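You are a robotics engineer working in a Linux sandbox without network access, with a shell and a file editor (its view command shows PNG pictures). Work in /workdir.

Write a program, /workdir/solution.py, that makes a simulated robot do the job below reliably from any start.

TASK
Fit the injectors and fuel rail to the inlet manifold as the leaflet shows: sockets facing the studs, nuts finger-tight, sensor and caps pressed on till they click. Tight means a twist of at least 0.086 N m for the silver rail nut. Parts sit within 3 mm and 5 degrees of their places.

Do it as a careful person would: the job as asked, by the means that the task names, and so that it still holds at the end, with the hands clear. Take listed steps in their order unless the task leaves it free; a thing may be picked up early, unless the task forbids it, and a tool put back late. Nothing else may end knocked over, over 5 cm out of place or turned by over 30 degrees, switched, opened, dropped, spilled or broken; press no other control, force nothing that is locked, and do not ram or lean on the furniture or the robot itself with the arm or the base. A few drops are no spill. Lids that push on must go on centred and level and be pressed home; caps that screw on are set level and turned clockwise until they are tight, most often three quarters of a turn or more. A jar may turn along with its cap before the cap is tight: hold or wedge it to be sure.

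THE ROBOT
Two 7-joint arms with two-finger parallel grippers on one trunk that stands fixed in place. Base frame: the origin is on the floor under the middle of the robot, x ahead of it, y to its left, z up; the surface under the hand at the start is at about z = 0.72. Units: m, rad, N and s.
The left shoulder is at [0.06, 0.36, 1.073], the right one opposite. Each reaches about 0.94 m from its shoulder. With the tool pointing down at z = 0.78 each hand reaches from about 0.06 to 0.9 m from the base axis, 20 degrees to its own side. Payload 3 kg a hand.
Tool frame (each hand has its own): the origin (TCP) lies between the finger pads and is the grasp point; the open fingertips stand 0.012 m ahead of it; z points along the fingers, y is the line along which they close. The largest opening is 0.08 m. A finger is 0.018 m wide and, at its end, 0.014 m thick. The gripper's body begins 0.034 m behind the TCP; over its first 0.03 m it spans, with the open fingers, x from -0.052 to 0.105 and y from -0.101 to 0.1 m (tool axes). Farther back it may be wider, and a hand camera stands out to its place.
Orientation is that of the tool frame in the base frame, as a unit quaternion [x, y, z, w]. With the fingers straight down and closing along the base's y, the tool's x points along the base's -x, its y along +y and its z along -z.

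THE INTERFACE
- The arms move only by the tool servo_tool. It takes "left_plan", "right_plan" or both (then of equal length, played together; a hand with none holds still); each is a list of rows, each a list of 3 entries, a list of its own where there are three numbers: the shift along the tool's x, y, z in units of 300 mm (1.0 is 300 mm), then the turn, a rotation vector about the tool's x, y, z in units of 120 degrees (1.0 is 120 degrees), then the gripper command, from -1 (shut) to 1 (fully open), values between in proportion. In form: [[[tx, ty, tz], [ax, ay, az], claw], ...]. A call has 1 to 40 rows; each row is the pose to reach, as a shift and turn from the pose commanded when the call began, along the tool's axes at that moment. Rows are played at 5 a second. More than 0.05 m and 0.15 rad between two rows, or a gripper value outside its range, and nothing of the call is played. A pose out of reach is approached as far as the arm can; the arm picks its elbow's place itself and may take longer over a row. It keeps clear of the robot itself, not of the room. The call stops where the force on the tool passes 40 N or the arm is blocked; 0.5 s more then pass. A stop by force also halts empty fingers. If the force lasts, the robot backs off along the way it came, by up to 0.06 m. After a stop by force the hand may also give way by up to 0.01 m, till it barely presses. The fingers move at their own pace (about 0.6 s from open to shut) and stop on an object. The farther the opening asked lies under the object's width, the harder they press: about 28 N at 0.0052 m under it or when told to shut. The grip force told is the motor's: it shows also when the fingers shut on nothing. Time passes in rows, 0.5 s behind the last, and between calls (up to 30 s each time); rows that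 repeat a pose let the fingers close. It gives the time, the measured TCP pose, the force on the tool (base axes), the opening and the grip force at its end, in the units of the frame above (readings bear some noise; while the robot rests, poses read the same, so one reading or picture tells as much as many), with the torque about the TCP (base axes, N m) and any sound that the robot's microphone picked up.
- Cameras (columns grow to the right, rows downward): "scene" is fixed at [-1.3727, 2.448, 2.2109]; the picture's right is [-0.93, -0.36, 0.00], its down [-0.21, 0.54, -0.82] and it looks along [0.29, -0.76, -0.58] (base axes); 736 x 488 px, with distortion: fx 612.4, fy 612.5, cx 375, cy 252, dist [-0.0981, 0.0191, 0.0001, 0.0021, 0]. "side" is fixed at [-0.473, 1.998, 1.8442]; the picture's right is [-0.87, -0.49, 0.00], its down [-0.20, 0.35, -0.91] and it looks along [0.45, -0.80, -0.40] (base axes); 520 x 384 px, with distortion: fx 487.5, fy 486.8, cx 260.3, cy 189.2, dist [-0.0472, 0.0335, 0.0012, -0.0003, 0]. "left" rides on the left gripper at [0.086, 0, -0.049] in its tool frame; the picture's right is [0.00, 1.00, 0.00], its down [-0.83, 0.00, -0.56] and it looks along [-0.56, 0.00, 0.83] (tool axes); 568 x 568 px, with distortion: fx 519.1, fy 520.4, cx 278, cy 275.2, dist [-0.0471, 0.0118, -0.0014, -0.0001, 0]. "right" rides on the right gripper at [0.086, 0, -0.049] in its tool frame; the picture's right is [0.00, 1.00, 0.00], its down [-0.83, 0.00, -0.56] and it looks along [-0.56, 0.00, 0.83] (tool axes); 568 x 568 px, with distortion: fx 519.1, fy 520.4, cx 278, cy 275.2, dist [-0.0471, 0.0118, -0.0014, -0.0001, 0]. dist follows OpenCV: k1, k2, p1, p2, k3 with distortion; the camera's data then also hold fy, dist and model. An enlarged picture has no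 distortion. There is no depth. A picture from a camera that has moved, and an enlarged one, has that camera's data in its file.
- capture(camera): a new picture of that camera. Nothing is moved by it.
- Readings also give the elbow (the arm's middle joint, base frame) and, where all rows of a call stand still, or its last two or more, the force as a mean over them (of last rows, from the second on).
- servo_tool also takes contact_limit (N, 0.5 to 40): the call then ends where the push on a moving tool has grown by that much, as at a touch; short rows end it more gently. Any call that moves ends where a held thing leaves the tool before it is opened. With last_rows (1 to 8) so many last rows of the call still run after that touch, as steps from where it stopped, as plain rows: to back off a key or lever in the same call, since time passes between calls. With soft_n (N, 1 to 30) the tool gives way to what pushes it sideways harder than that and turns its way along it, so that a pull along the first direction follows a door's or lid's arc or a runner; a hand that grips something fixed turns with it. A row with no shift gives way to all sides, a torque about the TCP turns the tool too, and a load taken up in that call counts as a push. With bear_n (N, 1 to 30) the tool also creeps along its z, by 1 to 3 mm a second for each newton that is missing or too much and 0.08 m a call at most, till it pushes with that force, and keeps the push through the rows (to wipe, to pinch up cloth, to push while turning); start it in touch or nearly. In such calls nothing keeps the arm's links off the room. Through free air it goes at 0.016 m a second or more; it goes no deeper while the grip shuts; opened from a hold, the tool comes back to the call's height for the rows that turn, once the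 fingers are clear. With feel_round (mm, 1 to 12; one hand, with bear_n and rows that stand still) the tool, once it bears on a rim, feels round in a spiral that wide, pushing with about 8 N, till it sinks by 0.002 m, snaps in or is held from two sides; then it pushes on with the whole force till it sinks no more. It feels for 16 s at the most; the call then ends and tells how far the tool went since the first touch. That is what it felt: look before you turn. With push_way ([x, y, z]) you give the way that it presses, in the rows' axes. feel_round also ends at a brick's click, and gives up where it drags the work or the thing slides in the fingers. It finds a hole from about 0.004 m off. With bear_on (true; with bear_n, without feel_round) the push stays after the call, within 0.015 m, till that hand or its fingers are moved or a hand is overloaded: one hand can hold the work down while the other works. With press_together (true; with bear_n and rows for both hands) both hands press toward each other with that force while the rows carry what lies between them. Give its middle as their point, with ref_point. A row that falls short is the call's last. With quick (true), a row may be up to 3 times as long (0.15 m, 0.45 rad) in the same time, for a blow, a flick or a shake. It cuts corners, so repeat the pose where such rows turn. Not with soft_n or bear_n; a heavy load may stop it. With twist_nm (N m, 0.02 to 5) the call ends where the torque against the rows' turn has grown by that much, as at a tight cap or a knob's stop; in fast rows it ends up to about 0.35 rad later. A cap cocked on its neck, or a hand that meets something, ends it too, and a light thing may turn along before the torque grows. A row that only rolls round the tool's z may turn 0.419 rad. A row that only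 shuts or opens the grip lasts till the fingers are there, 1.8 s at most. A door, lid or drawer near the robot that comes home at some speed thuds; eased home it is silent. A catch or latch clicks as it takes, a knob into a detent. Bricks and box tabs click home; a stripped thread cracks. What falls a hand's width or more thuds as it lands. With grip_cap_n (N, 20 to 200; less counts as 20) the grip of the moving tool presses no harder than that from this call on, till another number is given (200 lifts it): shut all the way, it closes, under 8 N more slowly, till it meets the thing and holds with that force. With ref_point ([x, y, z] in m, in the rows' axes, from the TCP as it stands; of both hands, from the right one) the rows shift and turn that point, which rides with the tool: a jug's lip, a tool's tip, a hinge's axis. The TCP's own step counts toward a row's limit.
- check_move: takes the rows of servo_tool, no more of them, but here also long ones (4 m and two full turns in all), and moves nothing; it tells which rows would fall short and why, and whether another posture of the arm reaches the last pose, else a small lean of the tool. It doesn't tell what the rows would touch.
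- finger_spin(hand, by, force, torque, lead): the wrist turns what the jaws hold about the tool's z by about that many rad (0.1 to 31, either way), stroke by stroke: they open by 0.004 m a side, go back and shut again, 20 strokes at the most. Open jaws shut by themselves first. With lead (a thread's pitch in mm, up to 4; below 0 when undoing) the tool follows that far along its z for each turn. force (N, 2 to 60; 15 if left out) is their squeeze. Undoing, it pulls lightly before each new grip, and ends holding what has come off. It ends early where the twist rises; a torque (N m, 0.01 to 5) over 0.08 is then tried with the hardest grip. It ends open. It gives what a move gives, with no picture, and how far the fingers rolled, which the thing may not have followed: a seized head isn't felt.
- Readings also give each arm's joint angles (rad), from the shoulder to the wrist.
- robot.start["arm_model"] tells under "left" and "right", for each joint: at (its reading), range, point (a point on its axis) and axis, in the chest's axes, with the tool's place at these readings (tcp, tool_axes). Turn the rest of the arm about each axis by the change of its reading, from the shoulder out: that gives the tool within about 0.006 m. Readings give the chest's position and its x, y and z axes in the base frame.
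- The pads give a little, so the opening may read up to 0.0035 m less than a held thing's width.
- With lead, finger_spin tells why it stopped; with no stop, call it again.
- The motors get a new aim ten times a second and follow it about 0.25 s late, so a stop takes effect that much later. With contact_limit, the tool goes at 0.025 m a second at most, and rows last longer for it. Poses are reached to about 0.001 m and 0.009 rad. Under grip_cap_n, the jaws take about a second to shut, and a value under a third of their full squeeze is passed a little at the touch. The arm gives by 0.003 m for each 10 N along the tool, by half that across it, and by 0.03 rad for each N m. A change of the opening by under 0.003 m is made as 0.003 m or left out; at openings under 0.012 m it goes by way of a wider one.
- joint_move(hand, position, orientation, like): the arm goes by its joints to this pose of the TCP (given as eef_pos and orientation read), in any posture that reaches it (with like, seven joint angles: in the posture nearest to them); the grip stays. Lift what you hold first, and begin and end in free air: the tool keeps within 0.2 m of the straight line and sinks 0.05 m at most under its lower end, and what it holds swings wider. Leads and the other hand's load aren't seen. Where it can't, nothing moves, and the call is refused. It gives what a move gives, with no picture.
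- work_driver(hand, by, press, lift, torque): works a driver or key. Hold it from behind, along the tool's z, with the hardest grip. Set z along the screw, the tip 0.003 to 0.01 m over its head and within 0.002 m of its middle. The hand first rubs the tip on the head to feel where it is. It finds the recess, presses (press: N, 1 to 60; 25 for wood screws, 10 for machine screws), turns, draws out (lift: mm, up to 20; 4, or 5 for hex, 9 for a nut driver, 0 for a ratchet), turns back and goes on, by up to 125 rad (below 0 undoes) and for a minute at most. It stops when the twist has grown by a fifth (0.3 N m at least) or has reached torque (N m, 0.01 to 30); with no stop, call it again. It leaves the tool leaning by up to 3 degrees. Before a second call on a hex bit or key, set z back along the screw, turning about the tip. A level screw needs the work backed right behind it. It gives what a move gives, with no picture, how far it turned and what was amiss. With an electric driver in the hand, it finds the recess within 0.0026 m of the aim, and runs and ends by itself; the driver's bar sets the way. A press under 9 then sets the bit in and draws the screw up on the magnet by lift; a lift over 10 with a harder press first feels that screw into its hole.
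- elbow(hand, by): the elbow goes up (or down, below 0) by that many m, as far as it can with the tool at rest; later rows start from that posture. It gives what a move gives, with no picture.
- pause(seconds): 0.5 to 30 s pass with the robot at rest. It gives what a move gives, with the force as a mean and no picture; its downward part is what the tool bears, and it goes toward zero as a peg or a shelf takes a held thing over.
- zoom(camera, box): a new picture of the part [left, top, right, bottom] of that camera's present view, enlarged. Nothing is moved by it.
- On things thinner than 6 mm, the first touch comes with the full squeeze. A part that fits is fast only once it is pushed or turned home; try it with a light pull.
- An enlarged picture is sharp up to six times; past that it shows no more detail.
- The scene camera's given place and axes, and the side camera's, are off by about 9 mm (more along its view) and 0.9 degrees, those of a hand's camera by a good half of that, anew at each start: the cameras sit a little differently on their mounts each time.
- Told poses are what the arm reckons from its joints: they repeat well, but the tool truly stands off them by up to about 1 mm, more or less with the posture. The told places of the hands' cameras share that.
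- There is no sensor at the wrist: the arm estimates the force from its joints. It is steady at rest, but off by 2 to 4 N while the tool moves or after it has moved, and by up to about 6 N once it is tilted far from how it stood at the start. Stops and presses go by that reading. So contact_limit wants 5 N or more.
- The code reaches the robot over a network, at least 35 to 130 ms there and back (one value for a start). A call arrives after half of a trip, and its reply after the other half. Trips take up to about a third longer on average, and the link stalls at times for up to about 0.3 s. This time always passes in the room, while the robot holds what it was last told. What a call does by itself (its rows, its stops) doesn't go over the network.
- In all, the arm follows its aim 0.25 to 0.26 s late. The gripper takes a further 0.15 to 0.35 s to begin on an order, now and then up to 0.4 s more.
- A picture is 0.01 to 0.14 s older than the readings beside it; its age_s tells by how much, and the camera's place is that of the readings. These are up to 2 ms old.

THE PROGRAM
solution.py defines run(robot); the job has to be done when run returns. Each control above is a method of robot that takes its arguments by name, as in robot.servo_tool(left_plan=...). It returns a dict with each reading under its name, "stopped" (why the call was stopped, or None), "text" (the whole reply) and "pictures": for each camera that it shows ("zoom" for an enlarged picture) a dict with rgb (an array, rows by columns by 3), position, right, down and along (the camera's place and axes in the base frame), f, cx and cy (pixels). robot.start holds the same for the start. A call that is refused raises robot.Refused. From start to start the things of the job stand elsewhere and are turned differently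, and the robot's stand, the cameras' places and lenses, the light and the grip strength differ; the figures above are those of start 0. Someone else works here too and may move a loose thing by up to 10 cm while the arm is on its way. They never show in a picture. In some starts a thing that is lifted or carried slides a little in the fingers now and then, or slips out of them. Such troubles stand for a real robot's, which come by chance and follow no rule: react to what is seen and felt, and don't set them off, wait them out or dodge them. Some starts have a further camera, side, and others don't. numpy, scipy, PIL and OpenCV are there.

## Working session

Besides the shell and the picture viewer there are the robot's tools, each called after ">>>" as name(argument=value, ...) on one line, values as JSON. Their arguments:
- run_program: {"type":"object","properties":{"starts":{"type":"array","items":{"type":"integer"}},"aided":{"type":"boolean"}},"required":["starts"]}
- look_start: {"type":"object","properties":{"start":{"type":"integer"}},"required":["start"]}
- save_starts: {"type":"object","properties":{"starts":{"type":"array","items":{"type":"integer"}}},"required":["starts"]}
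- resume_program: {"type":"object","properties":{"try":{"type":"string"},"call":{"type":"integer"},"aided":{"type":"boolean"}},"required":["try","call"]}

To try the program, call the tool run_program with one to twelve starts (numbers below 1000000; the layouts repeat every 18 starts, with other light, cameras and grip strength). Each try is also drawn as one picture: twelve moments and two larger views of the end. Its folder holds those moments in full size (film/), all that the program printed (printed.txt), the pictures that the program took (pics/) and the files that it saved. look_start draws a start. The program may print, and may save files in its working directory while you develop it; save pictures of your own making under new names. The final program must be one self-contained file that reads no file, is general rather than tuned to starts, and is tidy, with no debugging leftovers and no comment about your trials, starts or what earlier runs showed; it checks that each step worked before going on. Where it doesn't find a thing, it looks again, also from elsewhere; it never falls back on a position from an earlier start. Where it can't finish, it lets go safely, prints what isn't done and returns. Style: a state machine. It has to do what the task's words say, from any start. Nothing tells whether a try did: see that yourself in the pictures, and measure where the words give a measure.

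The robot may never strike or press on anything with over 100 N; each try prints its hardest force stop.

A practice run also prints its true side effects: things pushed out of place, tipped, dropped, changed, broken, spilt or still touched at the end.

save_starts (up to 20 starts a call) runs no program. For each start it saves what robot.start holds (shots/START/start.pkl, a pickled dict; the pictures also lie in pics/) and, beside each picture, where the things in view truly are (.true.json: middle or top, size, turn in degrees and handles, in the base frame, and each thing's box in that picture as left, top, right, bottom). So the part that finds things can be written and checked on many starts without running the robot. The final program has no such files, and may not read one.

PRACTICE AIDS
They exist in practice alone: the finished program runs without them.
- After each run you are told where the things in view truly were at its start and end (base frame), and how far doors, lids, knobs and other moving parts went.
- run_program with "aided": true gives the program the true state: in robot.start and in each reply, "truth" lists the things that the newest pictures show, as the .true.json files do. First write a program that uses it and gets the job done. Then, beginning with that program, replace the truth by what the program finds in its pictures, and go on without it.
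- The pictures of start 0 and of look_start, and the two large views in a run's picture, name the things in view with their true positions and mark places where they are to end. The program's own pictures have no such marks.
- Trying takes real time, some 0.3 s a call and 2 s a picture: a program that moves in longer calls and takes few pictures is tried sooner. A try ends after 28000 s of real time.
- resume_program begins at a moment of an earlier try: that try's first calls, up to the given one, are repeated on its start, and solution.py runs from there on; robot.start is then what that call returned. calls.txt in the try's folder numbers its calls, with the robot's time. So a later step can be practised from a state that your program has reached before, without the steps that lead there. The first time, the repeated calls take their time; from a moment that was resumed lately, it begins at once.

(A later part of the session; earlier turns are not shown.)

View /workdir/runs/026_start101/film.png

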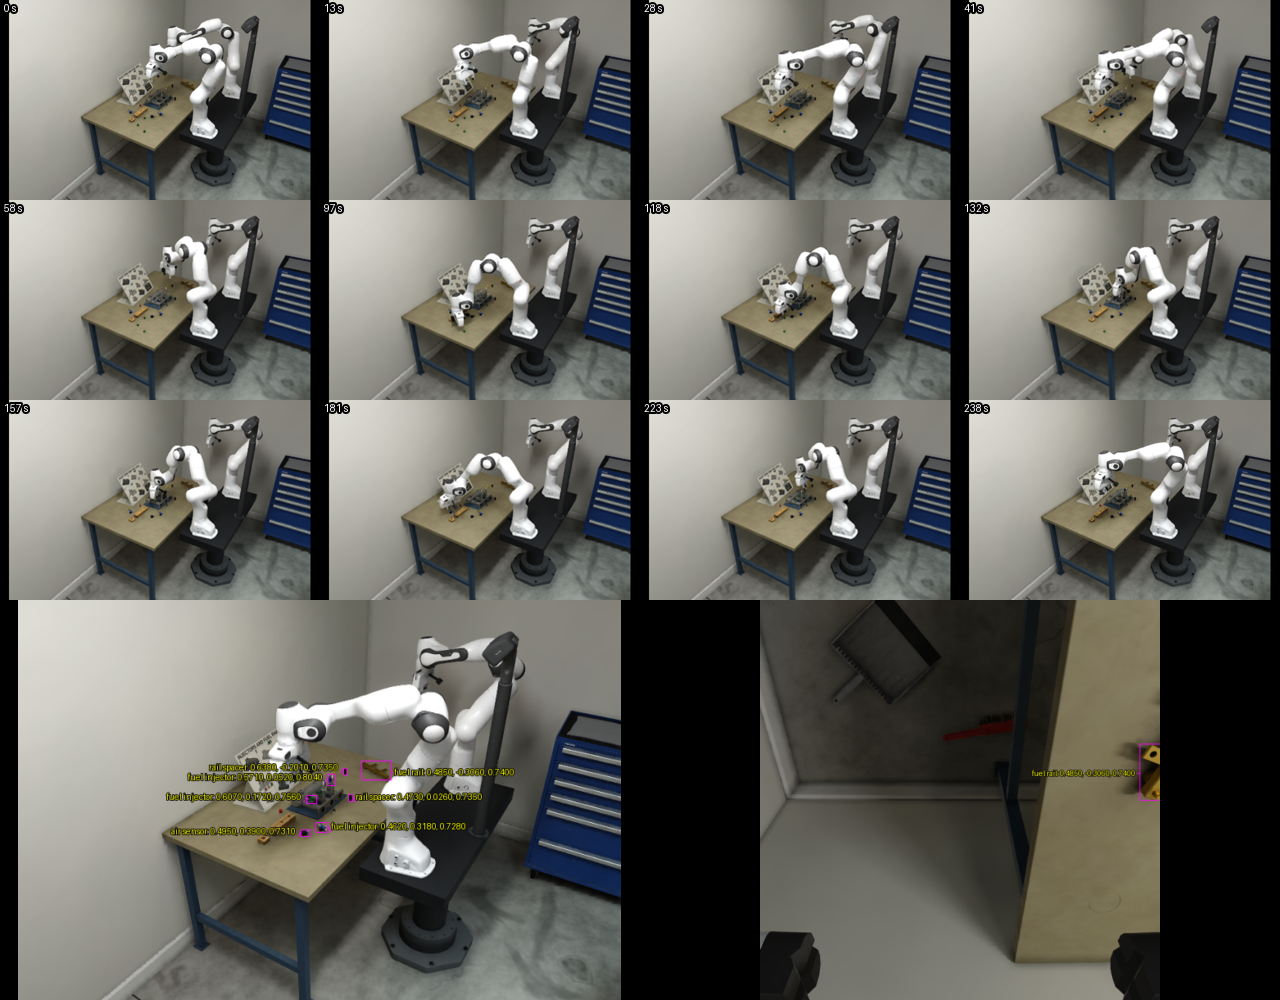

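```bash
cd /workdir && cat runs/026_start101/trace.txt | head -50; for r in 018_start11 021_start65 022_start83; do echo == $r; cat runs/$r/printed.txt; grep -n -E "extract|inspect|injector" runs/$r/trace.txt | head -20; done; cat src/f_plan.py
```

```text
[0] t0 c0 p0 survey
[1] t25 c18 p8 calibrate
     missing {'injector': 1}
     cpu 54.9
[2] t58 c37 p16 choose
     l seal at [-52 431   6] -> SEAT c4.1 th0 pick0 tip7 w19+14
[3] t58 c37 p16 approach
     refit (array([ 0.4,  1.5, -0.1]), '39 deg', 'sharp 0.86')
     l seal at [-52 432   6] -> SEAT c4.0 th0 pick0 tip7 w19+14
[4] t92 c39 p17 pick
[5] t100 c44 p17 carry
     slide [-0.   0.4  0.4] [-0.2  0.1  0. ] drift [ 0.   0.  -0.4] open 15.5
[6] t106 c46 p18 insert
     left -0.1
[7] t108 c48 p18 release
[8] t112 c51 p18 check
     near_seat 1 seal (array([-0.3,  0.5, -0. ]), array([-0. , -0.2,  0. ]))
[9] t112 c52 p19 choose
     l seal at [-40 315   7] -> SEAT c4.0 th0 pick0 tip7 w19+14
[10] t112 c52 p19 approach
     refit (array([0.2, 1.1, 0. ]), '22 deg', 'sharp 0.85')
     l seal at [-40 316   7] -> SEAT c3.9 th0 pick0 tip7 w19+14
[11] t117 c54 p20 pick
[12] t125 c59 p20 carry
     slide [-0.1  0.1  1.1] [-0.1  0.2  0.1] drift [-0.1 -0.2 -0.2] open 15.9
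[13] t129 c61 p21 insert
     63 servo_tool stopped in row 3 (left hand): the force on the tool changed by as much as was asked; the commanded pose now li 
     left -0.1
[14] t132 c63 p21 release
[15] t135 c66 p21 check
     near_seat 1 seal (array([ 0.3, -0.2, -0.2]), array([0.1, 0.3, 0. ]))
[16] t135 c67 p22 choose
     l seal at [-149  473    6] -> SEAT c4.3 th0 pick0 tip7 w19+14
[17] t135 c67 p22 approach
     refit (array([ 0.6, -0.2,  0.1]), '0 deg', 'sharp 0.81')
     l seal at [-149  473    6] -> SEAT c4.3 th0 pick0 tip7 w19+14
[18] t140 c69 p23 pick
[19] t148 c74 p23 carry
     slide [-0.2  0.   0.5] [ 0.1  0.3 -0.1] drift [ 0.3  0.1 -0.4] open 15.9
[20] t152 c76 p24 insert
     left 0.3
[21] t155 c78 p24 release
[22] t158 c81 p24 check
     near_seat 1 seal (array([ 0.2, -0. , -0. ]), array([0.1, 0.3, 0. ]))
[23] t158 c82 p25 choose
[24] t158 c82 p25 inspect
     refit (array([-0.5,  2.4,  9.5]), '13 deg', 'sharp 0.32')
[25] t168 c86 p27 choose
[26] t168 c86 p27 extract
     cpu 7.5
== 018_start11
The job is done.
3:     missing {'injector': 1}
52:[24] t154 c81 p25 inspect
55:[26] t166 c85 p27 extract
56:     l injector at [25 56 41] -> spot[ 0.56 -0.1 ] c1.9 th52 pick4 tip62 w39+8
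60:     l injector at [25 56 41] -> spot[ 0.52 -0.16] c1.9 th52 pick5 tip62 w39+8
68:     r injector at [ -59 -250   35] -> SEAT c6.4 th12 pick44 tip50 w30+14
75:     l injector at [117 305   8] -> spot[ 0.45 -0.08] c10.4 th90 pick2 tip33 w17+14
78:     l injector at [117 305   9] -> spot[ 0.45 -0.08] c1.3 th90 pick2 tip33 w17+14
87:     l injector at [-179 -210    9] -> holder(35, 215) c5.8 th80 pick11 tip55 w30+14
90:     l injector at [-179 -209    9] -> holder(35, 215) c3.5 th80 pick11 tip55 w30+14
100:     l injector at [ 35 215  59] -> SEAT c0.9 th12 pick12 tip47 w17+14
103:     l injector at [ 35 215  59] -> SEAT c0.7 th12 pick13 tip47 w17+14
113:     near_seat 1 injector (array([ 0.3, -0.1,  0.3]), array([ 0. ,  0.2, -0. ]))
115:     l injector at [-131  187    9] -> holder(35, 215) c6.1 th80 pick11 tip55 w30+14
118:     l injector at [-130  186    9] -> holder(35, 215) c3.6 th80 pick11 tip55 w30+14
128:     l injector at [ 35 215  59] -> SEAT c1.0 th0 pick0 tip53 w17+14
131:     l injector at [ 35 216  59] -> SEAT c0.7 th0 pick1 tip53 w17+14
141:     near_seat 1 injector (array([-0.4,  0. , -0. ]), array([0. , 0.4, 0.2]))
143:     l injector at [ -47 -249   10] -> holder(35, 215) c5.0 th80 pick11 tip55 w30+14
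146:     l injector at [ -47 -248    9] -> holder(35, 215) c2.4 th80 pick11 tip55 w30+14
== 021_start65
Trouble in survey: stopped in row 2 (right hand): the force on the tool passed its limit at 40 N (the readings are from after the stop); the commanded pose is now the measured one
The job is done.
54:[26] t138 c84 p26 inspect
57:[28] t150 c88 p28 extract
58:     l injector at [25 55 41] -> spot[ 0.58 -0.1 ] c2.0 th51 pick7 tip62 w39+8
62:     l injector at [25 55 41] -> spot[ 0.54 -0.16] c2.3 th52 pick5 tip61 w39+8
70:     l injector at [ -39 -250    9] -> spot[ 0.5  -0.15] c12.0 th90 pick2 tip38 w17+14
73:     l injector at [ -25 -255    9] -> spot[ 0.5  -0.15] c1.5 th90 pick2 tip38 w17+14
76:     l injector at [ -25 -255    9] -> spot[ 0.5  -0.15] c1.5 th90 pick2 tip38 w17+14
85:     l injector at [ -39 -250    9] -> holder(35, 215) c7.4 th80 pick11 tip55 w30+14
88:     l injector at [ -38 -251    9] -> holder(35, 215) c4.2 th80 pick11 tip55 w30+14
97:     l injector at [ 35 215  59] -> SEAT c1.4 th12 pick12 tip47 w17+14
100:     l injector at [ 37 215  59] -> SEAT c1.1 th12 pick13 tip47 w17+14
110:     near_seat 1 injector (array([-0. , -0.2,  0.3]), array([-0.2, -0. , -0.3]))
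112:     l injector at [-131  186    9] -> holder(35, 325) c7.9 th80 pick11 tip55 w30+14
115:     l injector at [-130  186    9] -> holder(35, 325) c4.6 th80 pick11 tip55 w30+14
125:     l injector at [ 35 325  59] -> SEAT c1.8 th0 pick0 tip53 w17+14
128:     l injector at [ 37 326  60] -> SEAT c1.5 th0 pick1 tip53 w17+14
137:     near_seat 1 injector (array([-0.5, -0.1,  0.1]), array([-0.1, -0.2, -0.1]))
139:     l injector at [118 305   9] -> holder(35, 215) c6.2 th80 pick11 tip55 w30+14
142:     l injector at [118 304   9] -> holder(35, 215) c3.3 th80 pick11 tip55 w30+14
152:     l injector at [ 35 215  59] -> SEAT c1.2 th12 pick12 tip53 w17+14
== 022_start83
51:[24] t154 c82 p25 inspect
54:[26] t173 c86 p27 extract
# ---------------------------------------------------------------------------------------------
# Grips, and the route of a part to its seat
# ---------------------------------------------------------------------------------------------

@dataclass(eq=False)
class Seat:
    """A place in the manifold's frame where a part goes straight down by some way till it is home (mm)."""
    kind: Kind
    spot: tuple
    height: float
    way: float
    final: bool = True
    part: Part = None
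    effort: int = 0         # how many states have been spent on it
    redone: int = 0

    def home(self, bench):
        return bench.manifold @ shift(*np.array([*self.spot, self.height]) * MM)

    def targets(self, bench):
        """The poses that the part may have in it."""
        return self.home(bench) @ spins(12 if not self.final else ROUND if self.kind.symmetry > 1 else 1)

    def covers(self, other):
        """Whether a part in it sits on one in another seat."""
        return (self.kind, other.kind) in ((RAIL, INJECTOR), (RAIL, SPACER), (NUT, RAIL)) or (
            (self.kind, other.kind) == (INJECTOR, SEAL) and self.spot == other.spot)

    @property
    def shape(self):
        return MANIFOLD if self.final else RACK if self.kind is INJECTOR else BLOCK

    @property
    def sunk(self):
        """How much of the part ends up inside a hole."""
        return self.way * MM if self.kind in (SEAL, INJECTOR, SENSOR) else 0.0


def leaflet_seats():
    return ([Seat(SEAL, spot, 56.5, 4) for spot in BOSSES] + [Seat(INJECTOR, spot, 44.5, 24) for spot in BOSSES]
            + [Seat(SPACER, spot, 109, 46) for spot in STUDS] + [Seat(RAIL, (0, 0), 115, 16)]
            + [Seat(NUT, spot, 143, 12) for spot in STUDS]
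            + [Seat(RED_CAP, VALVE, 143, 12), Seat(YELLOW_CAP, NIPPLE, 72, 12), Seat(SENSOR, PORT, 67.5, 13)])


HOLDERS = [Seat(INJECTOR, spot, 6, 24, False) for spot in RACK_HOLES] + [Seat(SENSOR, BLOCK_HOLE, 7, 13, False)]

# Where the pads may bear (mm): across a width, between two heights on the z of a frame in the part.
Hold = namedtuple('Hold', 'width low high levels azimuths breadth toll frame', defaults=[(0,), (0,), 0, np.eye(4)])
ACROSS = [middle + by for middle in (90, 270) for by in (-45, -30, -20, -12, -6, 0, 6, 12, 20, 30, 45)] + [0, 180]
HOLDS = {
    SEAL: [Hold(19, 0.5, 11.5, (6, 9, 11.5, 14.5, 16))],
    SPACER: [Hold(17, 0.5, 29.5, (10, 17, 23, 28))],
    NUT: [Hold(13, 2, 11, (6.5, 9, 12, 14), breadth=(-3, 3)), Hold(16.5, 0.5, 10.5, (-1, 1, 3, 5.5, 8, 11), (90,), toll=3)],
    RED_CAP: [Hold(15, 0.5, 16.5, (2, 5, 8, 11, 14, 17, 20))],
    YELLOW_CAP: [Hold(15, 0.5, 16.5, (2, 5, 8, 11, 14, 17, 20))],
    INJECTOR: [Hold(17, 24, 66.5, (28, 33, 38), ACROSS), Hold(17, 24, 66.5, (56, 62), (0, 180)),
               Hold(30.5, 51, 61.5, (56, 59), (90, 270), frame=shift(-6.75 * MM)),
               Hold(9.1, 2, 24, (13,), ACROSS, toll=2), Hold(11.4, 67, 78, (77,), ACROSS, toll=2),
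               Hold(11.8, 9, 21, (17, 20, 23), (90, 270), (-5, 0, 5), 1, shift(z=56.2 * MM) @ turn(-90 * DEG * EY))],
    SENSOR: [Hold(21.8, 15, 27, (15, 18, 21, 24, 27, 30), (0, 180), (-6, 0, 6)),
             Hold(37.9, 17.5, 26.5, (16, 19, 22, 25, 28), (90, 270), (-5, 0, 5), frame=shift(-7 * MM))],
    RAIL: [Hold(18.8, 13, 26, (21, 24), (90, 270), (-8, 0, 8), abs(y) / 40, shift(y=y * MM)) for y in (0, -12, 12)]
          + [Hold(21, 0.5, 10, (2, 4), (0, 180), toll=4)]
          + [Hold(20, 20, 50, (38, 44), (0, 180), toll=4, frame=shift(0, y * MM, 26 * MM) @ turn(-90 * DEG * EY)) for _, y in STUDS],
}
TILTS = np.array([0, 12, 24, 36, 48, 63, 70, 80, 90, 105, 120, 135, 155, 180]) * DEG
BACK_OFF = 0.06
ROLL = 0.56             # how steeply the line that the fingers close along may slope
Grips = namedtuple('Grips', 'tools widths costs depths')
Hop = namedtuple('Hop', 'arm part grip width opening pick lift target seat cost rough', defaults=[False])


@cache
def grips_of(kind):
    """The ways to hold a part: the tool's pose in its frame, the width, the cost and the fingers' lowest point."""
    found = []
    for width, low, high, levels, azimuths, breadth, toll, frame in HOLDS[kind]:
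        lines = np.array([(u, 0, z) for u in breadth for z in np.arange(low, high, 0.25)]) * MM
        for tilt, level, bite in itertools.product([*TILTS, *-TILTS[1:-1]], levels, (9, 6.5, 4.5, 3, *[0] * (len(breadth) > 2))):
            T = shift(z=level * MM) @ turn(tilt * EY) @ DOWN @ shift(z=(bite - 12) * MM)
            u, _, z = apply(inverse(T), lines).T / MM
            inside = np.minimum(9 - np.abs(u), 8.5 - np.abs(z - 3.5))
            length = 0.25 * (inside > 0.8).sum() / len(breadth)
            if length > 2.5 and inside.max() > 2.2 and (bite == 9 or abs(math.sin(tilt)) > 0.7):
                cost = (4.5 / length) ** 2 + (2.6 / inside.max()) ** 2 + 0.25 * abs(math.sin(tilt)) + toll
                found += [(frame @ turn(azimuth * DEG * EZ) @ T, width * MM, cost) for azimuth in azimuths]
    tools, widths, costs = map(np.array, zip(*found))
    free = HAND_FIELD.least(tools, kind.shape.skin) > 3.5 * MM
    for back in (0, 12 * MM, 24 * MM):
        room = batched(lambda some, openings: distance(kind.shape.solids, spread_out(some, finger_points(openings))).min(1),
                       tools @ shift(z=-back), widths + 5 * MM)
        free &= room > (0.3 if kind is NUT else 1.8) * MM
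    return Grips(tools[free], widths[free], costs[free], spread_out(tools[free], FINGER.corners)[..., 2].min(1))


def pinches(tools, points):
    """What it costs to close the pads on a body's points from some tool poses; the poses centred on it; its widths."""
    x, y, z = np.moveaxis((points[None] - tools[:, None, :3, 3]).astype(np.float32) @ tools[:, :3, :3].astype(np.float32), -1, 0)
    inside = np.minimum(9 * MM - np.abs(x), 8.5 * MM - np.abs(z - 3.5 * MM))

    def bounds(where):
        return np.where(where, y, -1).max(1), np.where(where, y, 1).min(1)
    (high, low), (high_in, low_in) = bounds(inside > 0), bounds(inside > 3 * MM)
    most, least = bounds((np.abs(x) < 11 * MM) & (z < 13 * MM))
    touches = [(inside > 0) & (np.abs(y - side[:, None]) < 0.6 * MM) for side in (high, low)]
    a, b = (np.stack([(x * touch).sum(1), (z * touch).sum(1)], 1) / (touch.sum(1)[:, None] + 1e-9) for touch in touches)
    width = np.maximum(high - low, 1 * MM)
    cost = ((high - low - high_in + low_in) / (1.2 * MM)) ** 2 + (norm(a - b) / width / 0.4) ** 2
    cost += ((most - least - width) / (2 * MM)) ** 2 + norm(tools[:, :3, 3] - points.mean(0)) / 0.05
    cost[(high_in - low_in < 6 * MM) | (most - least > 0.06)] = np.inf
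    return cost, risen(tools, tools[:, :3, 1] * (most + least)[:, None] / 2), most - least


def risen(poses, by):
    poses = poses.copy()
    poses[:, :3, 3] += by
    return poses


def tightness(room, least, snug):
    """What it costs to have only so much room."""
    return np.where(room > least, (snug / np.maximum(room, 1e-6)) ** 2, np.inf)


def add_costs(cost, *tests):
    """Add to the costs what each test says of those that are still finite."""
    for test in tests:
        if len(left := np.flatnonzero(np.isfinite(cost))):
            cost[left] += test(left)
    return cost


class Planner:
    """Finds the next hop of a part: to its seat if a grip allows, else to a holder or a free spot first."""

    def __init__(self, bench, arms, part, shunned=()):
        self.bench, self.arms, self.part, self.kind = bench, arms, part, part.kind
        self.room, self.grips = Room(bench, part), grips_of(part.kind)
        self.shunned, self.exits = shunned, {}

    def upright(self, poses):
        """For each pose of the part and each grip, whether the hand comes from above and clears the bench."""
        rows = np.einsum('pj,gjk->pgk', poses[:, 2], self.grips.tools)
        possible = (np.abs(rows[..., 1]) < ROLL) & (rows[..., 2] < -0.15)
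        low = np.minimum((rows[possible, :3] @ HAND.corners.T).min(1) - 3 * MM, (rows[possible, :3] @ FINGER.corners.T).min(1))
        possible[possible] = low + rows[possible, 3] > self.bench.height + 0.5 * MM
        return possible

    def blocked(self, tools, openings, way):
        """Infinite where the hand can't move by a way, else zero."""
        cost = np.zeros(len(tools))
        for share in (0.3, 1.0):
            there = risen(tools, share * way)
            add_costs(cost, lambda k: np.where(self.room.body(there[k]) > 2 * MM, 0, np.inf),
                      lambda k: np.where(self.room.fingers(there[k], openings[k], floor=2) > 1.2 * MM, 0, np.inf))
        return cost

    def narrowness(self, tools, openings):
        """The cost of the hand's standing in poses, and of backing out of them."""
        return add_costs(np.zeros(len(tools)), lambda k: tightness(self.room.body(tools[k]), 2 * MM, 5.5 * MM),
                         lambda k: tightness(self.room.fingers(tools[k], openings[k], floor=2), 1.2 * MM, 2 * MM),
                         lambda k: self.blocked(tools[k], openings[k], -tools[k, :3, 2] * BACK_OFF))

    def fits(self, arm, tool, width):
        """Whether the hand can stand in a pose at all."""
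        tools = tool[None]
        return self.room.hand(tools, width)[0] > 0 and np.isfinite(self.effort(arm, tools)[0])

    def effort(self, arm, tools):
        """What it costs an arm to stand in poses and to back out of them."""
        postures, strain = arm.chain.solve(tools)
        backed, arrived = arm.chain.pursue(postures, tools @ shift(z=-BACK_OFF), 3)
        across = np.maximum(-arm.side * tools[:, 1, 3] - 0.15, 0)
        clear = self.room.links(arm.chain.forward(postures)[2]) > 0
        folded = np.maximum(backed[:, 3] - 2.58, 0) / 0.1
        return np.where(arrived & clear, strain + 8 * across + folded ** 2, np.inf)

    def shyness(self, tools):
        """A cost for each time that a pose like one of these has failed."""
        cost = np.zeros(len(tools))
        for failed in self.shunned:
            away, alike = norm(tools[:, :3, 3] - failed[:3, 3]), np.einsum('nij,ij->nj', tools[:, :3, :3], failed[:3, :3])
            cost += 2 * (away < 12 * MM) * (alike.sum(1) > 2.9) + 0.7 * (away < 40 * MM) * (alike[:, 2] > 0.97)
        return cost

    def ways_out(self, T):
        """The ways to draw the part out from among the things round it, steepest first."""
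        if T.tobytes() not in self.exits:
            ways = [EZ] + [apply(spin @ turn(slant * DEG * EY), EZ) for slant in (20, 38, 55) for spin in spins(8)]
            free = (way for way in ways if self.room.around(risen(np.array([T] * 4), np.outer((8, 16, 26, 40), way) * MM),
                                                            self.kind.shape.skin).min() > -1.5 * MM)
            first = next(free, EZ)
            self.exits[T.tobytes()] = [0.04 * way for way in (first, *itertools.islice(free, 0 if first is EZ else 3))]
        return self.exits[T.tobytes()]

    def picks(self, T, tools, widths, standing):
        """The costs of taking the part with some tool poses, with the openings to come with and the ways to lift it."""
        openings = widths + 5 * MM
        cost = self.narrowness(tools, openings) + 3 * np.abs(tools[:, 2, 1]) + 1.5
        least = self.room.fingers(tools, openings, floor=9)
        for margin, relief in ((8 * MM, 1.0), (14 * MM, 0.5)):
            wider = (self.room.fingers(tools, widths + margin, floor=9) > np.minimum(least - 0.1 * MM, margin / 3)) & (openings > widths + margin / 2)
            openings, cost = np.where(wider, widths + margin, openings), cost - relief * wider
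        lifts, stuck = np.zeros((len(tools), 3)), np.isfinite(cost)
        for way in [0.04 * EZ] if standing else self.ways_out(T):
            free = np.isfinite(add_costs(np.where(stuck, 0, np.inf), lambda k: self.blocked(tools[k], widths[k], way)))
            lifts[free], cost[free], stuck = way, cost[free] + 2 * (1 - unit(way)[2]), stuck & ~free
        lifts[stuck] = -tools[stuck, :3, 2] * 0.05
        cost[stuck] += np.inf if standing else 1.0
        return cost + self.shyness(tools), openings, lifts

    def placings(self, arm, tools, widths, seat, cost):
        """The costs of bringing the part down and letting go of it with some tool poses, added to those given."""
        cost = cost + self.shyness(tools) + 3 * np.abs(tools[:, 2, 1]) * (seat is None)
        return add_costs(cost, lambda k: self.effort(arm, tools[k]),
                         lambda k: self.narrowness(tools[k], widths[k] + 6 * MM),
                         lambda k: self.blocked(tools[k], widths[k], EZ * ((seat.way if seat else 0) + 25) * MM))

    def hops(self, T, standing, targets, seat, bound):
        """The best hops from a pose to some others that cost less than a bound, cheapest first."""
        grips, poses, best = self.grips, self.kind.likenesses(T), {}
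        can_pick, can_place = self.upright(poses), self.upright(targets)
        static = grips.costs + np.where(can_pick.any(0) & can_place.any(0), 0, np.inf)
        if seat:
            static[grips.depths < seat.sunk + 1.2 * MM] = np.inf
        if seat and seat.final:
            static += (5 if self.kind is not NUT else 1e4) * (1 + grips.tools[:, 2, 2])
        order = np.argsort(static)[:(static < bound).sum()]
        size = max(4, 400 // max(len(poses), len(targets)))
        for chunk in (order[first:first + size] for first in range(0, len(order), size)):
            if static[chunk[0]] + 0.8 > min([bound] + [hop.cost for hop in best.values()]):
                break
            p, g = np.nonzero(can_pick[:, chunk])
            taking = poses[p] @ grips.tools[chunk[g]]
            base, openings, lifts = self.picks(T, taking, grips.widths[chunk[g]], standing)
            for arm in self.arms:
                turning = norm(rotation_vector(inverse(arm.tool) @ taking))
                cost = add_costs(base + static[chunk[g]] + 0.15 * turning, lambda k: self.effort(arm, taking[k]))
                taken = {g[k]: k for k in np.argsort(cost)[:(cost < bound).sum()][::-1]}
                t, h = np.nonzero(can_place[:, chunk] & np.isin(np.arange(len(chunk)), list(taken)))
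                placing, widths = targets[t] @ grips.tools[chunk[h]], grips.widths[chunk[h]]
                total = self.placings(arm, placing, widths, seat, np.array([cost[taken[k]] for k in h]))
                for k in np.flatnonzero(total < bound):
                    j = taken[h[k]]
                    hop = Hop(arm, self.part, grips.tools[chunk[h[k]]], widths[k], openings[j], taking[j], lifts[j], targets[t[k]],
                              seat, total[k] + np.dot((1.5, 0.1), gap(taking[j], placing[k])))
                    best[t[k]] = min(hop, best.get(t[k], hop), key=lambda hop: hop.cost)
        found = []
        for arm in dict.fromkeys(hop.arm for hop in best.values()):
            hops = [hop for hop in best.values() if hop.arm is arm]
            postures, _ = arm.chain.solve(np.array([tool for hop in hops for tool in (hop.pick, hop.target @ hop.grip)]))
            found += [hop._replace(cost=hop.cost + 0.1 * swept ** 2) for hop, swept in zip(hops, norm(postures[::2] - postures[1::2]))]
        return sorted(found, key=lambda hop: hop.cost)

    def free_spots(self):
        """Places on the bench with room all round: one near the part that some arm reaches, and one that all reach."""
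        spots = np.array([(x, y, self.bench.height) for x in np.arange(0.39, 0.7, 0.03) for y in np.arange(-0.42, 0.61, 0.03)])
        room = distance(self.room.solids, spots + 0.01 * EZ, 0.3) - self.kind.shape.radius
        cost = 20 * np.maximum(0.07 - room, 0) + 3 * np.abs(spots[:, 0] - 0.54) + 2 * self.bench.hazard(spots + 0.12 * EZ)
        cost += 100 * (room < 0.015) + 10 * (0.14 - distance(self.room.solids, spots + 0.07 * EZ, 0.14))
        stretch = np.array([20 * np.maximum(norm(spots + 0.2 * EZ - arm.chain.points[0]) - 0.7, 0) for arm in self.arms])
        near = spots[np.argmin(cost + stretch.min(0) + 2 * norm(spots - self.part.point))]
        middle = spots[np.argmin(cost + stretch.max(0) + 2 * np.abs(spots[:, 1]))]
        return [near, middle] if norm(near - middle) > 0.05 else [near]

    def stops(self, T, standing, spots):
        """Where the part may be put down on its way: sets of poses, each with its holder or None."""
        for holder in HOLDERS if not standing else ():
            above = risen(holder.home(self.bench)[None], 0.035 * EZ)
            if holder.kind is self.kind and self.room.around(above, self.kind.shape.skin)[0] > 4 * MM:
                yield holder.targets(self.bench), holder
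        kind = self.kind
        turns = [norm(rotation_vector(kind.off_rest(T, rest))) for rest in kind.rests[:kind.steady]]
        for k, spot in itertools.product(np.argsort(turns), self.free_spots()) if spots else ():
            yield shift(*spot) @ kind.landings(kind.rests[k], kind.lean * DEG * (turns[k] > 1)), None

    def route(self, T, seat, standing=False, spots=1, bound=40):
        """The first hop of a cheap route from a pose to a seat, with the cost of the whole route; or None."""
        found = self.hops(T, standing, seat.targets(self.bench), seat, bound)[:1]
        usual = 5.0 if self.kind in (INJECTOR, SENSOR) else 1.0
        for targets, holder in self.stops(T, standing, spots):
            ahead = 2.5 if holder else 4.0 + usual
            least = min([bound] + [hop.cost for hop in found])
            if least < ahead + (4.0 if holder else 3.0):
                continue
            for hop in self.hops(T, standing, targets, holder, least - ahead)[:3 if holder else 4 + 2 * spots]:
                toll = 1.5 if holder else 3.0
                there = hop.target if holder else self.kind.settled(hop.target, self.bench.height)
                if rest := self.route(there, seat, bool(holder), 0 if holder else spots - 1, least - hop.cost - toll):
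                    found.append(hop._replace(cost=hop.cost + rest.cost + toll))
                    least = found[-1].cost
                    if rest.cost + toll < ahead + 2:
                        break
        return min(found, key=lambda hop: hop.cost, default=None)

    def onward(self, hop, seat):
        """For a part that is already held: the hop to a seat, if one is given and will do, or to a stop; or None."""
        options = [(seat.targets(self.bench), seat, 0)] if seat and not hop.rough else []
        options += [(targets, holder, 5 if holder else 8) for targets, holder in self.stops(self.part.pose, hop.rough, 1)]
        as_held = resting(self.kind.shape, self.part.pose, self.kind.key)
        options += [(shift(*spot) @ spins(12) @ as_held, None, 12) for spot in self.free_spots()]
        found = []
        for targets, where, toll in options:
            tools = targets @ hop.grip
            possible = (np.abs(tools[:, 2, 1]) < ROLL) & (tools[:, 2, 2] < (-0.99 if where and self.kind is NUT else -0.1))
            cost = toll + 0.15 * norm(rotation_vector(inverse(hop.arm.tool) @ tools))
            cost = self.placings(hop.arm, tools, np.full(len(tools), hop.width), where, np.where(possible, cost, np.inf))
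            found += [hop._replace(target=T, seat=where, cost=c) for T, c in zip(targets, cost) if np.isfinite(c)]
        return min(found, key=lambda hop: hop.cost, default=None)

    def pinch_costs(self, tools, points):
        """The costs of pinches that need not be neat, which fall steadily toward poses that have room."""
        def shortage(room, wanted):
            return (np.maximum(wanted - room, 0) / (1.5 * MM)) ** 2
        cost, tools, widths = map(np.concatenate, zip(*(pinches(some, points) for some in np.array_split(tools, len(tools) // 200 + 1))))
        add_costs(cost, lambda k: shortage(self.room.fingers(tools[k], widths[k] + 5 * MM, floor=1.5), 3.5 * MM),
                  lambda k: shortage(np.minimum(self.room.body(tools[k]), HAND_FIELD.least(tools[k], points[::8])), 6 * MM),
                  lambda k: shortage(self.room.body(tools[k] @ shift(z=-0.02)), 5 * MM) + self.shyness(tools[k]))
        near = np.flatnonzero(cost < 20)
        cost[cost >= 20] += 20
        if len(near):
            cost[near] += np.minimum.reduce([self.effort(arm, tools[near]) for arm in self.arms] + [np.full(len(near), 20)])
        return cost, tools, widths

    def extraction(self, start=None):
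        """A hop to a free spot, with any pinch that there is room for, near a given one or anywhere; or None."""
        T, random = self.part.pose, np.random.default_rng(len(self.shunned))
        points = apply(T, self.kind.shape.surface(1.5 * MM, 2.5 * MM))
        if start is None:
            tools = DOWN @ spins(360)[random.integers(360, size=12000)]
            tools = jittered(risen(tools, random.choice(points, len(tools)) + 3 * MM * EZ), 3 * MM, (0.25, 0.45, 0), random)
        else:
            tools = jittered(np.array([start] * 300), 1 * MM, 0.03, random)
        cost, tools, widths = self.pinch_costs(tools, points)
        cost, tools, widths = (values[np.argsort(cost)[:40]] for values in (cost, tools, widths))
        for scale in np.geomspace(1 if start is None else 0.4, 0.15, 14):
            tries = self.pinch_costs(jittered(np.repeat(tools, 15, 0), 1.5 * MM * scale, 0.08 * scale, random), points)
            best = tries[0].reshape(-1, 15).argmin(1) + 15 * np.arange(len(tools))
            better = tries[0][best] < cost
            cost[better], tools[better], widths[better] = (values[best][better] for values in tries)
        extra, openings, lifts = self.picks(T, tools, widths, False)
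        cost += extra
        for k in np.argsort(cost)[:(cost < 30).sum()]:
            efforts = {arm: self.effort(arm, tools[k:k + 1])[0] for arm in self.arms}
            for arm in sorted(self.arms, key=efforts.get):
                hop = Hop(arm, self.part, inverse(T) @ tools[k], widths[k], openings[k], tools[k], lifts[k], None, None, 0, True)
                if np.isfinite(efforts[arm]) and (hop := self.onward(hop, None)):
                    return hop._replace(cost=cost[k])
        return None
```

```bash
cd /workdir && cat src/d_bench.py; cat dev/rs.py
```

```text
# ---------------------------------------------------------------------------------------------
# What is where on the bench
# ---------------------------------------------------------------------------------------------

BENCH_HEIGHT = 0.72
LEVEL, FREE = (0, 1, 5), range(6)


@dataclass(eq=False)
class Part:
    kind: Kind
    pose: np.ndarray
    views: list = field(default_factory=list)
    trust: float = 1.0      # how well it fits its pictures
    merit: float = 0.0      # how much of them it explains
    sharp: float = 0.0      # the share of its edges that they show
    fitted: bool = False
    standing: bool = False  # in a hole or on a peg
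    inspected: bool = False
    clicked: bool = False
    hopeless: bool = False  # no grip reaches it

    @property
    def point(self):
        return apply(self.pose, self.kind.key)

    @property
    def solids(self):
        return self.kind.shape.placed(self.pose)


def blobs(mask):
    """The middles and areas of the connected pieces of a mask."""
    mask = cv2.morphologyEx(mask.astype(np.uint8), cv2.MORPH_OPEN, np.ones((3, 3)))
    _, _, stats, middles = cv2.connectedComponentsWithStats(mask)
    return list(zip(middles[1:], stats[1:, cv2.CC_STAT_AREA]))


def pixels_of(mask, step=4):
    return np.argwhere(mask[::step, ::step])[:, ::-1] * float(step)


def is_reversed(cap, T, views):
    """Whether the end of a cap that faces a camera has a hole where it should be plain, or the other way round."""
    facings = [unit(view.eye - apply(T, cap.key)) @ T[:3, 2] for view in views]
    facing, view = max(zip(facings, views), key=lambda entry: abs(entry[0]))
    end = spread_out(spins(12), np.outer((1, 2.5, 4, 5), EX) * MM) + 2 * cap.key * (facing > 0)
    brightness = cv2.remap(view.tones[..., 2], view.project(apply(T, end))[0].astype(np.float32), None, cv2.INTER_LINEAR)
    return abs(facing) > 0.45 and (brightness.std() < 0.2) != (facing > 0)


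class Bench:
    """The bench top with the manifold, its holders, the leaflet and the parts."""

    def __init__(self):
        self.height = BENCH_HEIGHT
        self.outline = self.manifold = self.leaflet = None
        self.parts = []
        self.refuted = []       # parts that a closer look has not borne out

    @property
    def fixture(self):
        if self.manifold is None:
            return []
        return [solid for shape in (MANIFOLD, RACK, BLOCK) for solid in shape.placed(self.manifold)]

    @property
    def card(self):
        return [] if self.leaflet is None else LEAFLET.placed(self.leaflet)

    def solids(self, without=None):
        return self.fixture + self.card + [solid for part in self.parts if part is not without for solid in part.solids]

    def loose(self, kind):
        return [part for part in self.parts if part.kind is kind and not part.fitted]

    def missing(self, kind):
        return kind.count - sum(part.kind is kind for part in self.parts)

    def ground(self, view, pixels):
        rays = view.rays(pixels)
        return view.eye + rays * ((self.height - view.eye[2]) / np.minimum(rays[..., 2:], -1e-3))

    def inset(self, points):
        """How far points lie inside the edge of the bench top."""
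        sides = unit(np.roll(self.outline, -1, 0) - self.outline)
        to = points[..., None, :2] - self.outline
        return (sides[:, 0] * to[..., 1] - sides[:, 1] * to[..., 0]).min(-1)

    def hazard(self, points):
        """How badly a part would fare that fell from points: between the runners, behind the plenum or off the bench."""
        height, local = np.maximum(points[:, 2] - self.height, 0), apply(inverse(self.manifold), points)[:, :2]

        def nearness(outside, scatter):
            return 1 / (1 + np.exp(np.clip(outside / scatter, -20, 20)))
        pits = nearness((np.abs(local - (0.009, 0)) - (0.066, 0.078)).max(1), 0.003 + 0.05 * height)
        behind = nearness(np.maximum(0.075 - local[:, 0], np.abs(local[:, 1]) - 0.3), 0.01 + 0.1 * height)
        edge = nearness(self.inset(points) - 0.04, 0.01 + 0.15 * height)
        return 0.02 + 0.15 * height + pits + 0.3 * behind + edge

    def top_mask(self, view):
        """The pixels whose rays end well within the bench top."""
        points = self.ground(view, np.stack(np.meshgrid(*(np.arange(0, n, 8.0) + 4 for n in view.size)), -1))
        return cv2.resize((self.inset(points) >= 0.02).astype(np.uint8), tuple(view.size), interpolation=cv2.INTER_NEAREST) > 0

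    def find_outline(self, views):
        points = []
        for view in views:
            plain = (np.abs(view.tones[..., :2]) < 0.05).all(-1).astype(np.uint8)
            plain = cv2.morphologyEx(cv2.medianBlur(plain, 5), cv2.MORPH_OPEN, np.ones((31, 31)))
            points.append(self.ground(view, pixels_of(plain))[:, :2])
        points = np.vstack(points)
        self.outline = cv2.convexHull(points[norm(points) < 1.6].astype(np.float32))[:, 0].astype(float)

    def find_large(self, shape, colour, views, starts):
        """Place a large thing that stands on the bench where most of its colour is seen."""
        masks = [self.top_mask(view) & ~silhouette(view, self.fixture + view.fingers, 8) for view in views]
        seen = [self.ground(view, pixels_of(cv2.medianBlur(((likeness(view.tones, colour) > 0) & mask).astype(np.uint8), 15)))
                for view, mask in zip(views, masks)]
        if sum(map(len, seen)) < 300:
            return None
        middle = np.median(np.vstack(seen), 0)
        best = np.argsort([-(norm(points - middle) < shape.radius).sum() for points in seen])[:3]
        patches = [Patch(views[k], shape, middle, 0.08, mask=masks[k]) for k in best]
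        poses = [pose(None, middle) @ spin @ shift(-x) for spin in spins(18) for x in starts]
        poses.sort(key=lambda T: -sum(patch.score(T) for patch in patches))
        _, T = max((climb(patches, T, shape.middle, LEVEL, 32 * MM, 1 * MM) for T in poses[:6]), key=lambda found: found[0])
        return T if quality(patches, T) > 0.4 else None

    def patches(self, kind, point, views, part=None, slack=8 * MM):
        known = self.solids(part)
        ahead = [(view, point + unit(view.eye - point) * 12 * MM) for view in views]
        near = sorted((view for view, front in ahead if view.shows(front, known)), key=lambda view: norm(view.eye - point))
        slack += norm(kind.key - kind.shape.middle)
        return [Patch(view, kind.shape, point, slack, known) for view in near[:3]]

    def in_sight(self, part, camera):
        eye = camera[:3, 3]
        return not hidden(self.solids(part), eye, (part.point + unit(eye - part.point) * 12 * MM)[None])[0]

    def leans(self, kind, T):
        """Whether a part may rest on the manifold or a holder and not just on the bench."""
        return distance(self.fixture, apply(T, kind.shape.skin)).min() < 1.5 * MM

    def explain(self, kind, view, pixel, views):
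        """The part of a kind that best explains a blob."""
        options = []
        for point in self.seeds(kind, view, pixel, views):
            patches = self.patches(kind, point, views)
            raised = point[2] > self.height + 20 * MM or distance(self.fixture, point) < 12 * MM
            found = []
            for rest in kind.rests if patches else ():
                height = apply(rest, kind.key)[2]
                x, y, z = (point if raised else view.on_level(pixel, self.height + height)) - height * EZ
                upright = kind.symmetry > 1 and abs(rest[2, 2]) > 0.99
                poses = [shift(x, y, z) @ spin @ rest for spin in spins(1 if upright else 18)]
                if raised and not upright:
                    poses += [T @ shift(*kind.key) @ turn(tip * np.cross(rest[2, :3], EZ)) @ shift(*-kind.key)
                              for T in poses for tip in (-0.6, 0.6)]
                poses.sort(key=lambda T: -sum(patch.score(T) for patch in patches))
                found += [climb(patches, T, kind.key, FREE if raised else LEVEL, kind.shape.radius / 5, 0.4 * MM)
                          for T in poses[:2]]
            found.sort(key=lambda entry: -entry[0])
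            options += [self.judge(kind, T, patches, raised) for score, T in found[:4] if score > max(0.8 * found[0][0], 0)]
        return max((part for part in options if not self.is_decoy(part)), key=lambda part: part.merit, default=None)

    def judge(self, kind, T, patches, raised, part=None):
        """Fit a part's edges, and weigh how well it then explains the pictures."""
        views, blockers = [patch.view for patch in patches], self.solids(part)
        free = raised or self.leans(kind, T)
        spread = (2, 2, 3, 6, 6, 6) if free else (2, 2, 0.3, 0, 0, 6)
        if not free and kind is NUT:
            spread = (2, 2, 0.3, 0, 0, 30) if abs(T[2, 2]) > 0.9 else (2, 2, 1, 10, 10, 10)
        T, found = fit_edges(kind.shape, T, views, spread, 1.5 * MM, blockers=blockers)
        shown = max(patch.best_score(T)[1] for patch in patches)
        spill = np.mean([patch.spill(T, kind.colour) for patch in patches])
        trust = (quality(patches, T) - spill) * min(1.0, shown / 0.6) * min(1.0, found / 0.5) ** 2
        area = sum(patch.score(T) for patch in patches) / sum(patch.weight * patch.best_score(T)[1] + 1e-6 for patch in patches)
        usual = any(angle(T[2, :3], up) < 12 * DEG for up in kind.ups[:kind.usual])
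        merit = max(area, 0) * (found + 0.3) * (1 - spill) * (1.12 if usual else 1) * (0.95 if raised else 1)
        return Part(kind, T, views, trust, merit, found)

    def refit(self, part, views):
        """The part as new views show it, together with its old ones; None if they show that it isn't there."""
        kind = part.kind
        fresh = self.patches(kind, part.point, views, part)
        if not fresh:
            return part
        raised = part.standing or part.fitted or self.leans(kind, part.pose)
        patches = self.patches(kind, part.point, views + part.views, part) if raised else fresh
        starts = part.pose, climb(patches, part.pose, kind.key, FREE if raised else LEVEL, 2 * MM)[1]
        seen = max((self.judge(kind, T, patches, raised, part) for T in starts), key=lambda seen: seen.sharp)
        if not raised and (kind.symmetry > 1 or seen.sharp < 0.4):
            rival = max((self.judge(kind, T, fresh, False, part) for T in self.rivals(part, fresh)), key=lambda rival: rival.sharp)
            seen = rival if rival.sharp > seen.sharp + 0.04 else seen
        if kind in CAPS and is_reversed(kind, seen.pose, [patch.view for patch in fresh]):
            seen.pose = kind.reversed(seen.pose)
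        faintest, palest = (0.25, -0.3) if kind is NUT else (0.3, -0.05)        # a nut mirrors the bench
        return seen if seen.sharp > faintest and quality(fresh, seen.pose) > palest else None

    def rivals(self, part, patches):
        """For each way to rest on the bench, the poses near a part whose edges the pictures bear out best."""
        kind, views, known = part.kind, [patch.view for patch in patches], self.solids(part)
        steps = np.arange(-16, 16, 1.2) * MM
        shifts = np.array(list(itertools.product(steps, steps, [0])))
        for rest in kind.rests:
            upright = kind.symmetry > 1 and abs(rest[2, 2]) > 0.99
            turns = spins(ROUND // kind.symmetry, 2 * math.pi / kind.symmetry) if upright else spins(ROUND)
            yield from match_edges(kind.shape, shift(*part.point[:2], self.height) @ turns @ rest, shifts, views, known)[:2]

    def in_hand(self, part, view, width):
        """The pose of a held part, which may have slid, swung or been squashed between the pads, and whether it is sure."""
        kind, shape, known, across = part.kind, part.kind.shape, self.solids(part), view.tool[:3, 1]
        down = unit(np.cross(across, np.cross(-EZ, across)))
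        frame = pose(np.column_stack([np.cross(across, down), across, down]), view.tool[:3, 3])
        squash = min(view.opening / width, 1) if kind is SEAL else 1
        guess = view.tool @ np.diag([1, squash, 1, 1]) @ inverse(view.tool) @ part.pose
        spread = (0.15, 0.3, 1.5, 0.3, 0.3, 0.3) if kind is SEAL else (1, 0.3, 1.5, 0.7, 4, 3 if kind is INJECTOR else 0.7)
        fits = [fit_edges(shape, guess, [view], spread, 1.5 * MM, frame, known)]
        if fits[0][1] < 0.6:
            swings, strays = (range(-20, 21, 4), np.arange(-12, 12.1, 0.5)) if shape.radius > 0.02 else ([0], [0])
            poses = [frame @ shift(z=slid * MM) @ turn(swung * DEG * EY) @ inverse(frame) @ guess
                     for slid in range(0, 22, 3) for swung in swings]
            starts = match_edges(shape, poses, np.outer(strays, frame[:3, 0]) * MM, [view], known)[:2 + len(swings) // 2]
            fits += [fit_edges(shape, T, [view], spread, 1.5 * MM, frame, known) for T in starts]
        patches = [Patch(view, shape, apply(guess, shape.middle), 20 * MM, known)]
        merits = [4 * found + quality(patches, T) - 0.3 * (k > 0) for k, (T, found) in enumerate(fits)]
        T, found = fits[np.argmax(merits)]
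        return T @ inverse(guess) @ part.pose, found > (0.2 if kind is SEAL else 0.33)

    def near_seat(self, part, home, views):
        """The pose of a part that should sit at home, but may stand proud or turned; None if it isn't there."""
        shape, known = part.kind.shape, self.solids(part)
        patches = [Patch(view, shape, apply(home, shape.middle), 15 * MM, known) for view in views]
        proud = max((climb(patches, moved(home, by * EZ), part.kind.key, (2, 3, 4, 5), 2 * MM) for by in (0, 6 * MM, 12 * MM)),
                    key=lambda found: found[0])[1]
        spread = (0.7, 0.7, 2, 2, 2, 30 if part.kind is NUT else 5)
        starts = [home @ spin for spin in spins(3 if part.kind is NUT else 1, math.pi / 3)]
        fits = [fit_edges(shape, T, views, spread, 1.5 * MM, blockers=known) for T in (proud, *starts)]
        sunk = [apply(home, shape.middle)[2] - apply(T, shape.middle)[2] > 3 * MM for T, _ in fits]
        merits = [found + quality(patches, T) - 0.1 * (k == 0) - 0.3 * sunk[k] for k, (T, found) in enumerate(fits)]
        return fits[np.argmax(merits)][0] if max(merits) > 0.45 else None

    def drift(self, view, shape):
        """By how much a close view shows the fixture off its known place, as the arm's own errors make it."""
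        blockers = [solid for part in self.parts for solid in part.solids]
        T, found = fit_edges(shape, self.manifold, [view], (0.8, 0.8, 0.6, 0, 0, 0), 1.2 * MM, blockers=blockers)
        return (T[:3, 3] - self.manifold[:3, 3]) * (found > 0.35)

    def seeds(self, kind, view, pixel, views):
        """Where along a blob's ray a part may be: on the bench, or on the fixture if other views agree."""
        low = view.on_level(pixel, self.height + apply(kind.rests[0], kind.key)[2])
        points = low + unit(view.eye - low) * np.arange(4, 170, 2)[:, None] * MM
        room = distance(self.fixture, points)
        if room.min() < 0:
            points, room = points[np.flatnonzero(room < 0)[-1]:], room[np.flatnonzero(room < 0)[-1]:]
        if not ((room > 3 * MM) & (room < 18 * MM)).any():
            return [low]
        points = points[(room > 3 * MM) & (room < 18 * MM)]
        votes = -points[:, 2]
        for other in views:
            pixels = other.project(points)[0][:, None] + list(itertools.product((-4, 0, 4), repeat=2))
            tones = cv2.remap(other.tones, pixels.astype(np.float32), None, cv2.INTER_LINEAR)
            votes = votes + (likeness(tones, kind.colour).mean(1) + 1) * other.frames(points)
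        return [low, points[votes.argmax()]]

    def scan(self, views, fresh=None):
        """Add the parts that the views, or the fresh ones among them, show and that aren't known yet."""
        fresh = fresh or views
        tops = [self.top_mask(view) & ~silhouette(view, self.card + view.fingers, 5) for view in fresh]
        for colour in (BLUE, YELLOW, GREEN, RED, BLACK, METAL):
            kinds = [kind for kind in KINDS if kind.colour == colour and (self.missing(kind) or self.loose(kind))]
            wanted = any(self.missing(kind) for kind in kinds)
            found = []
            for view, top in zip(fresh, tops) if kinds else ():
                alike = (GREY,) if colour in (BLACK, METAL) else (colour,)
                skip = [solid for solid in self.fixture if not wanted or solid.colour in alike]
                skip += [solid for part in self.parts for solid in part.solids]
                for pixel, area in blobs((likeness(view.tones, colour) > 0) & top & ~silhouette(view, skip, 3)):
                    found.append((area * (view.project(self.ground(view, pixel))[1] / view.f / MM) ** 2, pixel, view))
            for area, pixel, view in sorted(found, key=lambda blob: -blob[0]):
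                column, row = pixel.round().astype(int)
                if silhouette(view, [solid for part in self.parts for solid in part.solids], 4)[row, column]:
                    continue
                options = [self.explain(kind, view, pixel, views) for kind in kinds
                           if 0.1 < area / (math.pi * kind.shape.radius * min(kind.shape.radius, 12 * MM) / MM ** 2) < 2]
                if options := [part for part in options if part and part.trust > 0.2]:
                    self.add(max(options, key=lambda part: part.merit), views)

    def is_decoy(self, part):
        """Whether a part would lie inside the fixture, is rather a shadow on the manifold, or has twice been refuted there."""
        x, y, _ = np.abs(apply(inverse(self.manifold), part.point) - (0.02, 0, 0))
        shadow = part.kind.colour in (BLACK, METAL) and x < 0.085 and y < (0.13 if part.trust < 0.55 else 0.078)
        refuted = sum(other.kind is part.kind and norm(other.point - part.point) < 0.01
                      and angle(other.pose[2, :3], part.pose[2, :3]) < 15 * DEG for other in self.refuted)
        return shadow or refuted > 1 or distance(self.fixture, part.point) < -4.5 * MM

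    def forget(self, part):
        self.parts.remove(part)
        self.refuted.append(Part(part.kind, part.pose))

    def add(self, part, views):
        """Enter a part; if there are too many of its kind, drop the one that is least sure."""
        self.parts.append(part)
        if self.missing(part.kind) < 0:
            def sureness(other):
                unseen = not any(view in other.views for view in views)
                return other.trust - (0.4 if unseen and norm(other.point - part.point) < 0.12 else 0)
            self.parts.remove(min(self.loose(part.kind), key=sureness))


from pics import *
class R:
    def __init__(s,run):
        s.V=loadrun(run); s.S=pickle.load(open(glob.glob(f'/workdir/runs/{run}/snap.pkl')[0],'rb')); s.run=run
        s.n=int(glob.glob(f'/workdir/runs/{run}')[0].split('start')[1])
    def bench(s,k):
        S=s.S[k]; B=Bench(); B.manifold,B.leaflet,B.outline,B.height=S['manifold'],S['leaflet'],S['outline'],S['height']
        B.parts=[Part(KINDS[p['kind']],p['pose'],[s.V[i] for i in p['views']],p['trust'],0,0,p['fitted'],p['standing'],p['inspected'],p['clicked']) for p in S['parts']]
        for v in s.V:
            c=S['cams'][v.arm=='right']
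            if c: v.camera.mount,v.camera.cast=c[0],c[1]
        return B
    def job(s,k):
        S=s.S[k]
        class F:
            class Refused(Exception): pass
            start=pickle.load(open(f'/workdir/shots/{s.n%18}/start.pkl','rb'))
        F.start.update(S['reading'])
        job=Job(F); B=job.bench=s.bench(k)
        for st,i in zip(job.seats,S['seats']): st.part=None if i is None else B.parts[i]
        for a,c in zip(job.arms,S['cams']):
            a.camera=Camera(c[0]); a.camera.cast=c[1]; a.told_mount=c[2]
        job.arm=job.arms[S['arm']=='right']; job.views=None; job.home=S['home']
        job.held=None if S['held'] is None else B.parts[S['held']]
        job.seat=next((x for x in job.seats if x.part is None),None); h=S['hop']
        if h and h['part'] is not None: job.hop=Hop(**dict(h,arm=job.arms[h['arm']=='right'],part=B.parts[h['part']],seat=None if h['seat'] is None else (job.seats+HOLDERS)[h['seat']]))
        return job
def truth_near(v,p):
    return min(v.truth,key=lambda t:norm(np.array(t['centre'])-p)) if v.truth else None
def show(ims,c,size=400):
    ims=[cv2.resize(i,(size,size),interpolation=cv2.INTER_AREA) for i in ims]; ims+=[ims[0]*0]*(-len(ims)%c)
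    cv2.imwrite('/tmp/m.png',np.vstack([np.hstack(ims[k:k+c]) for k in range(0,len(ims),c)])[...,::-1])
```

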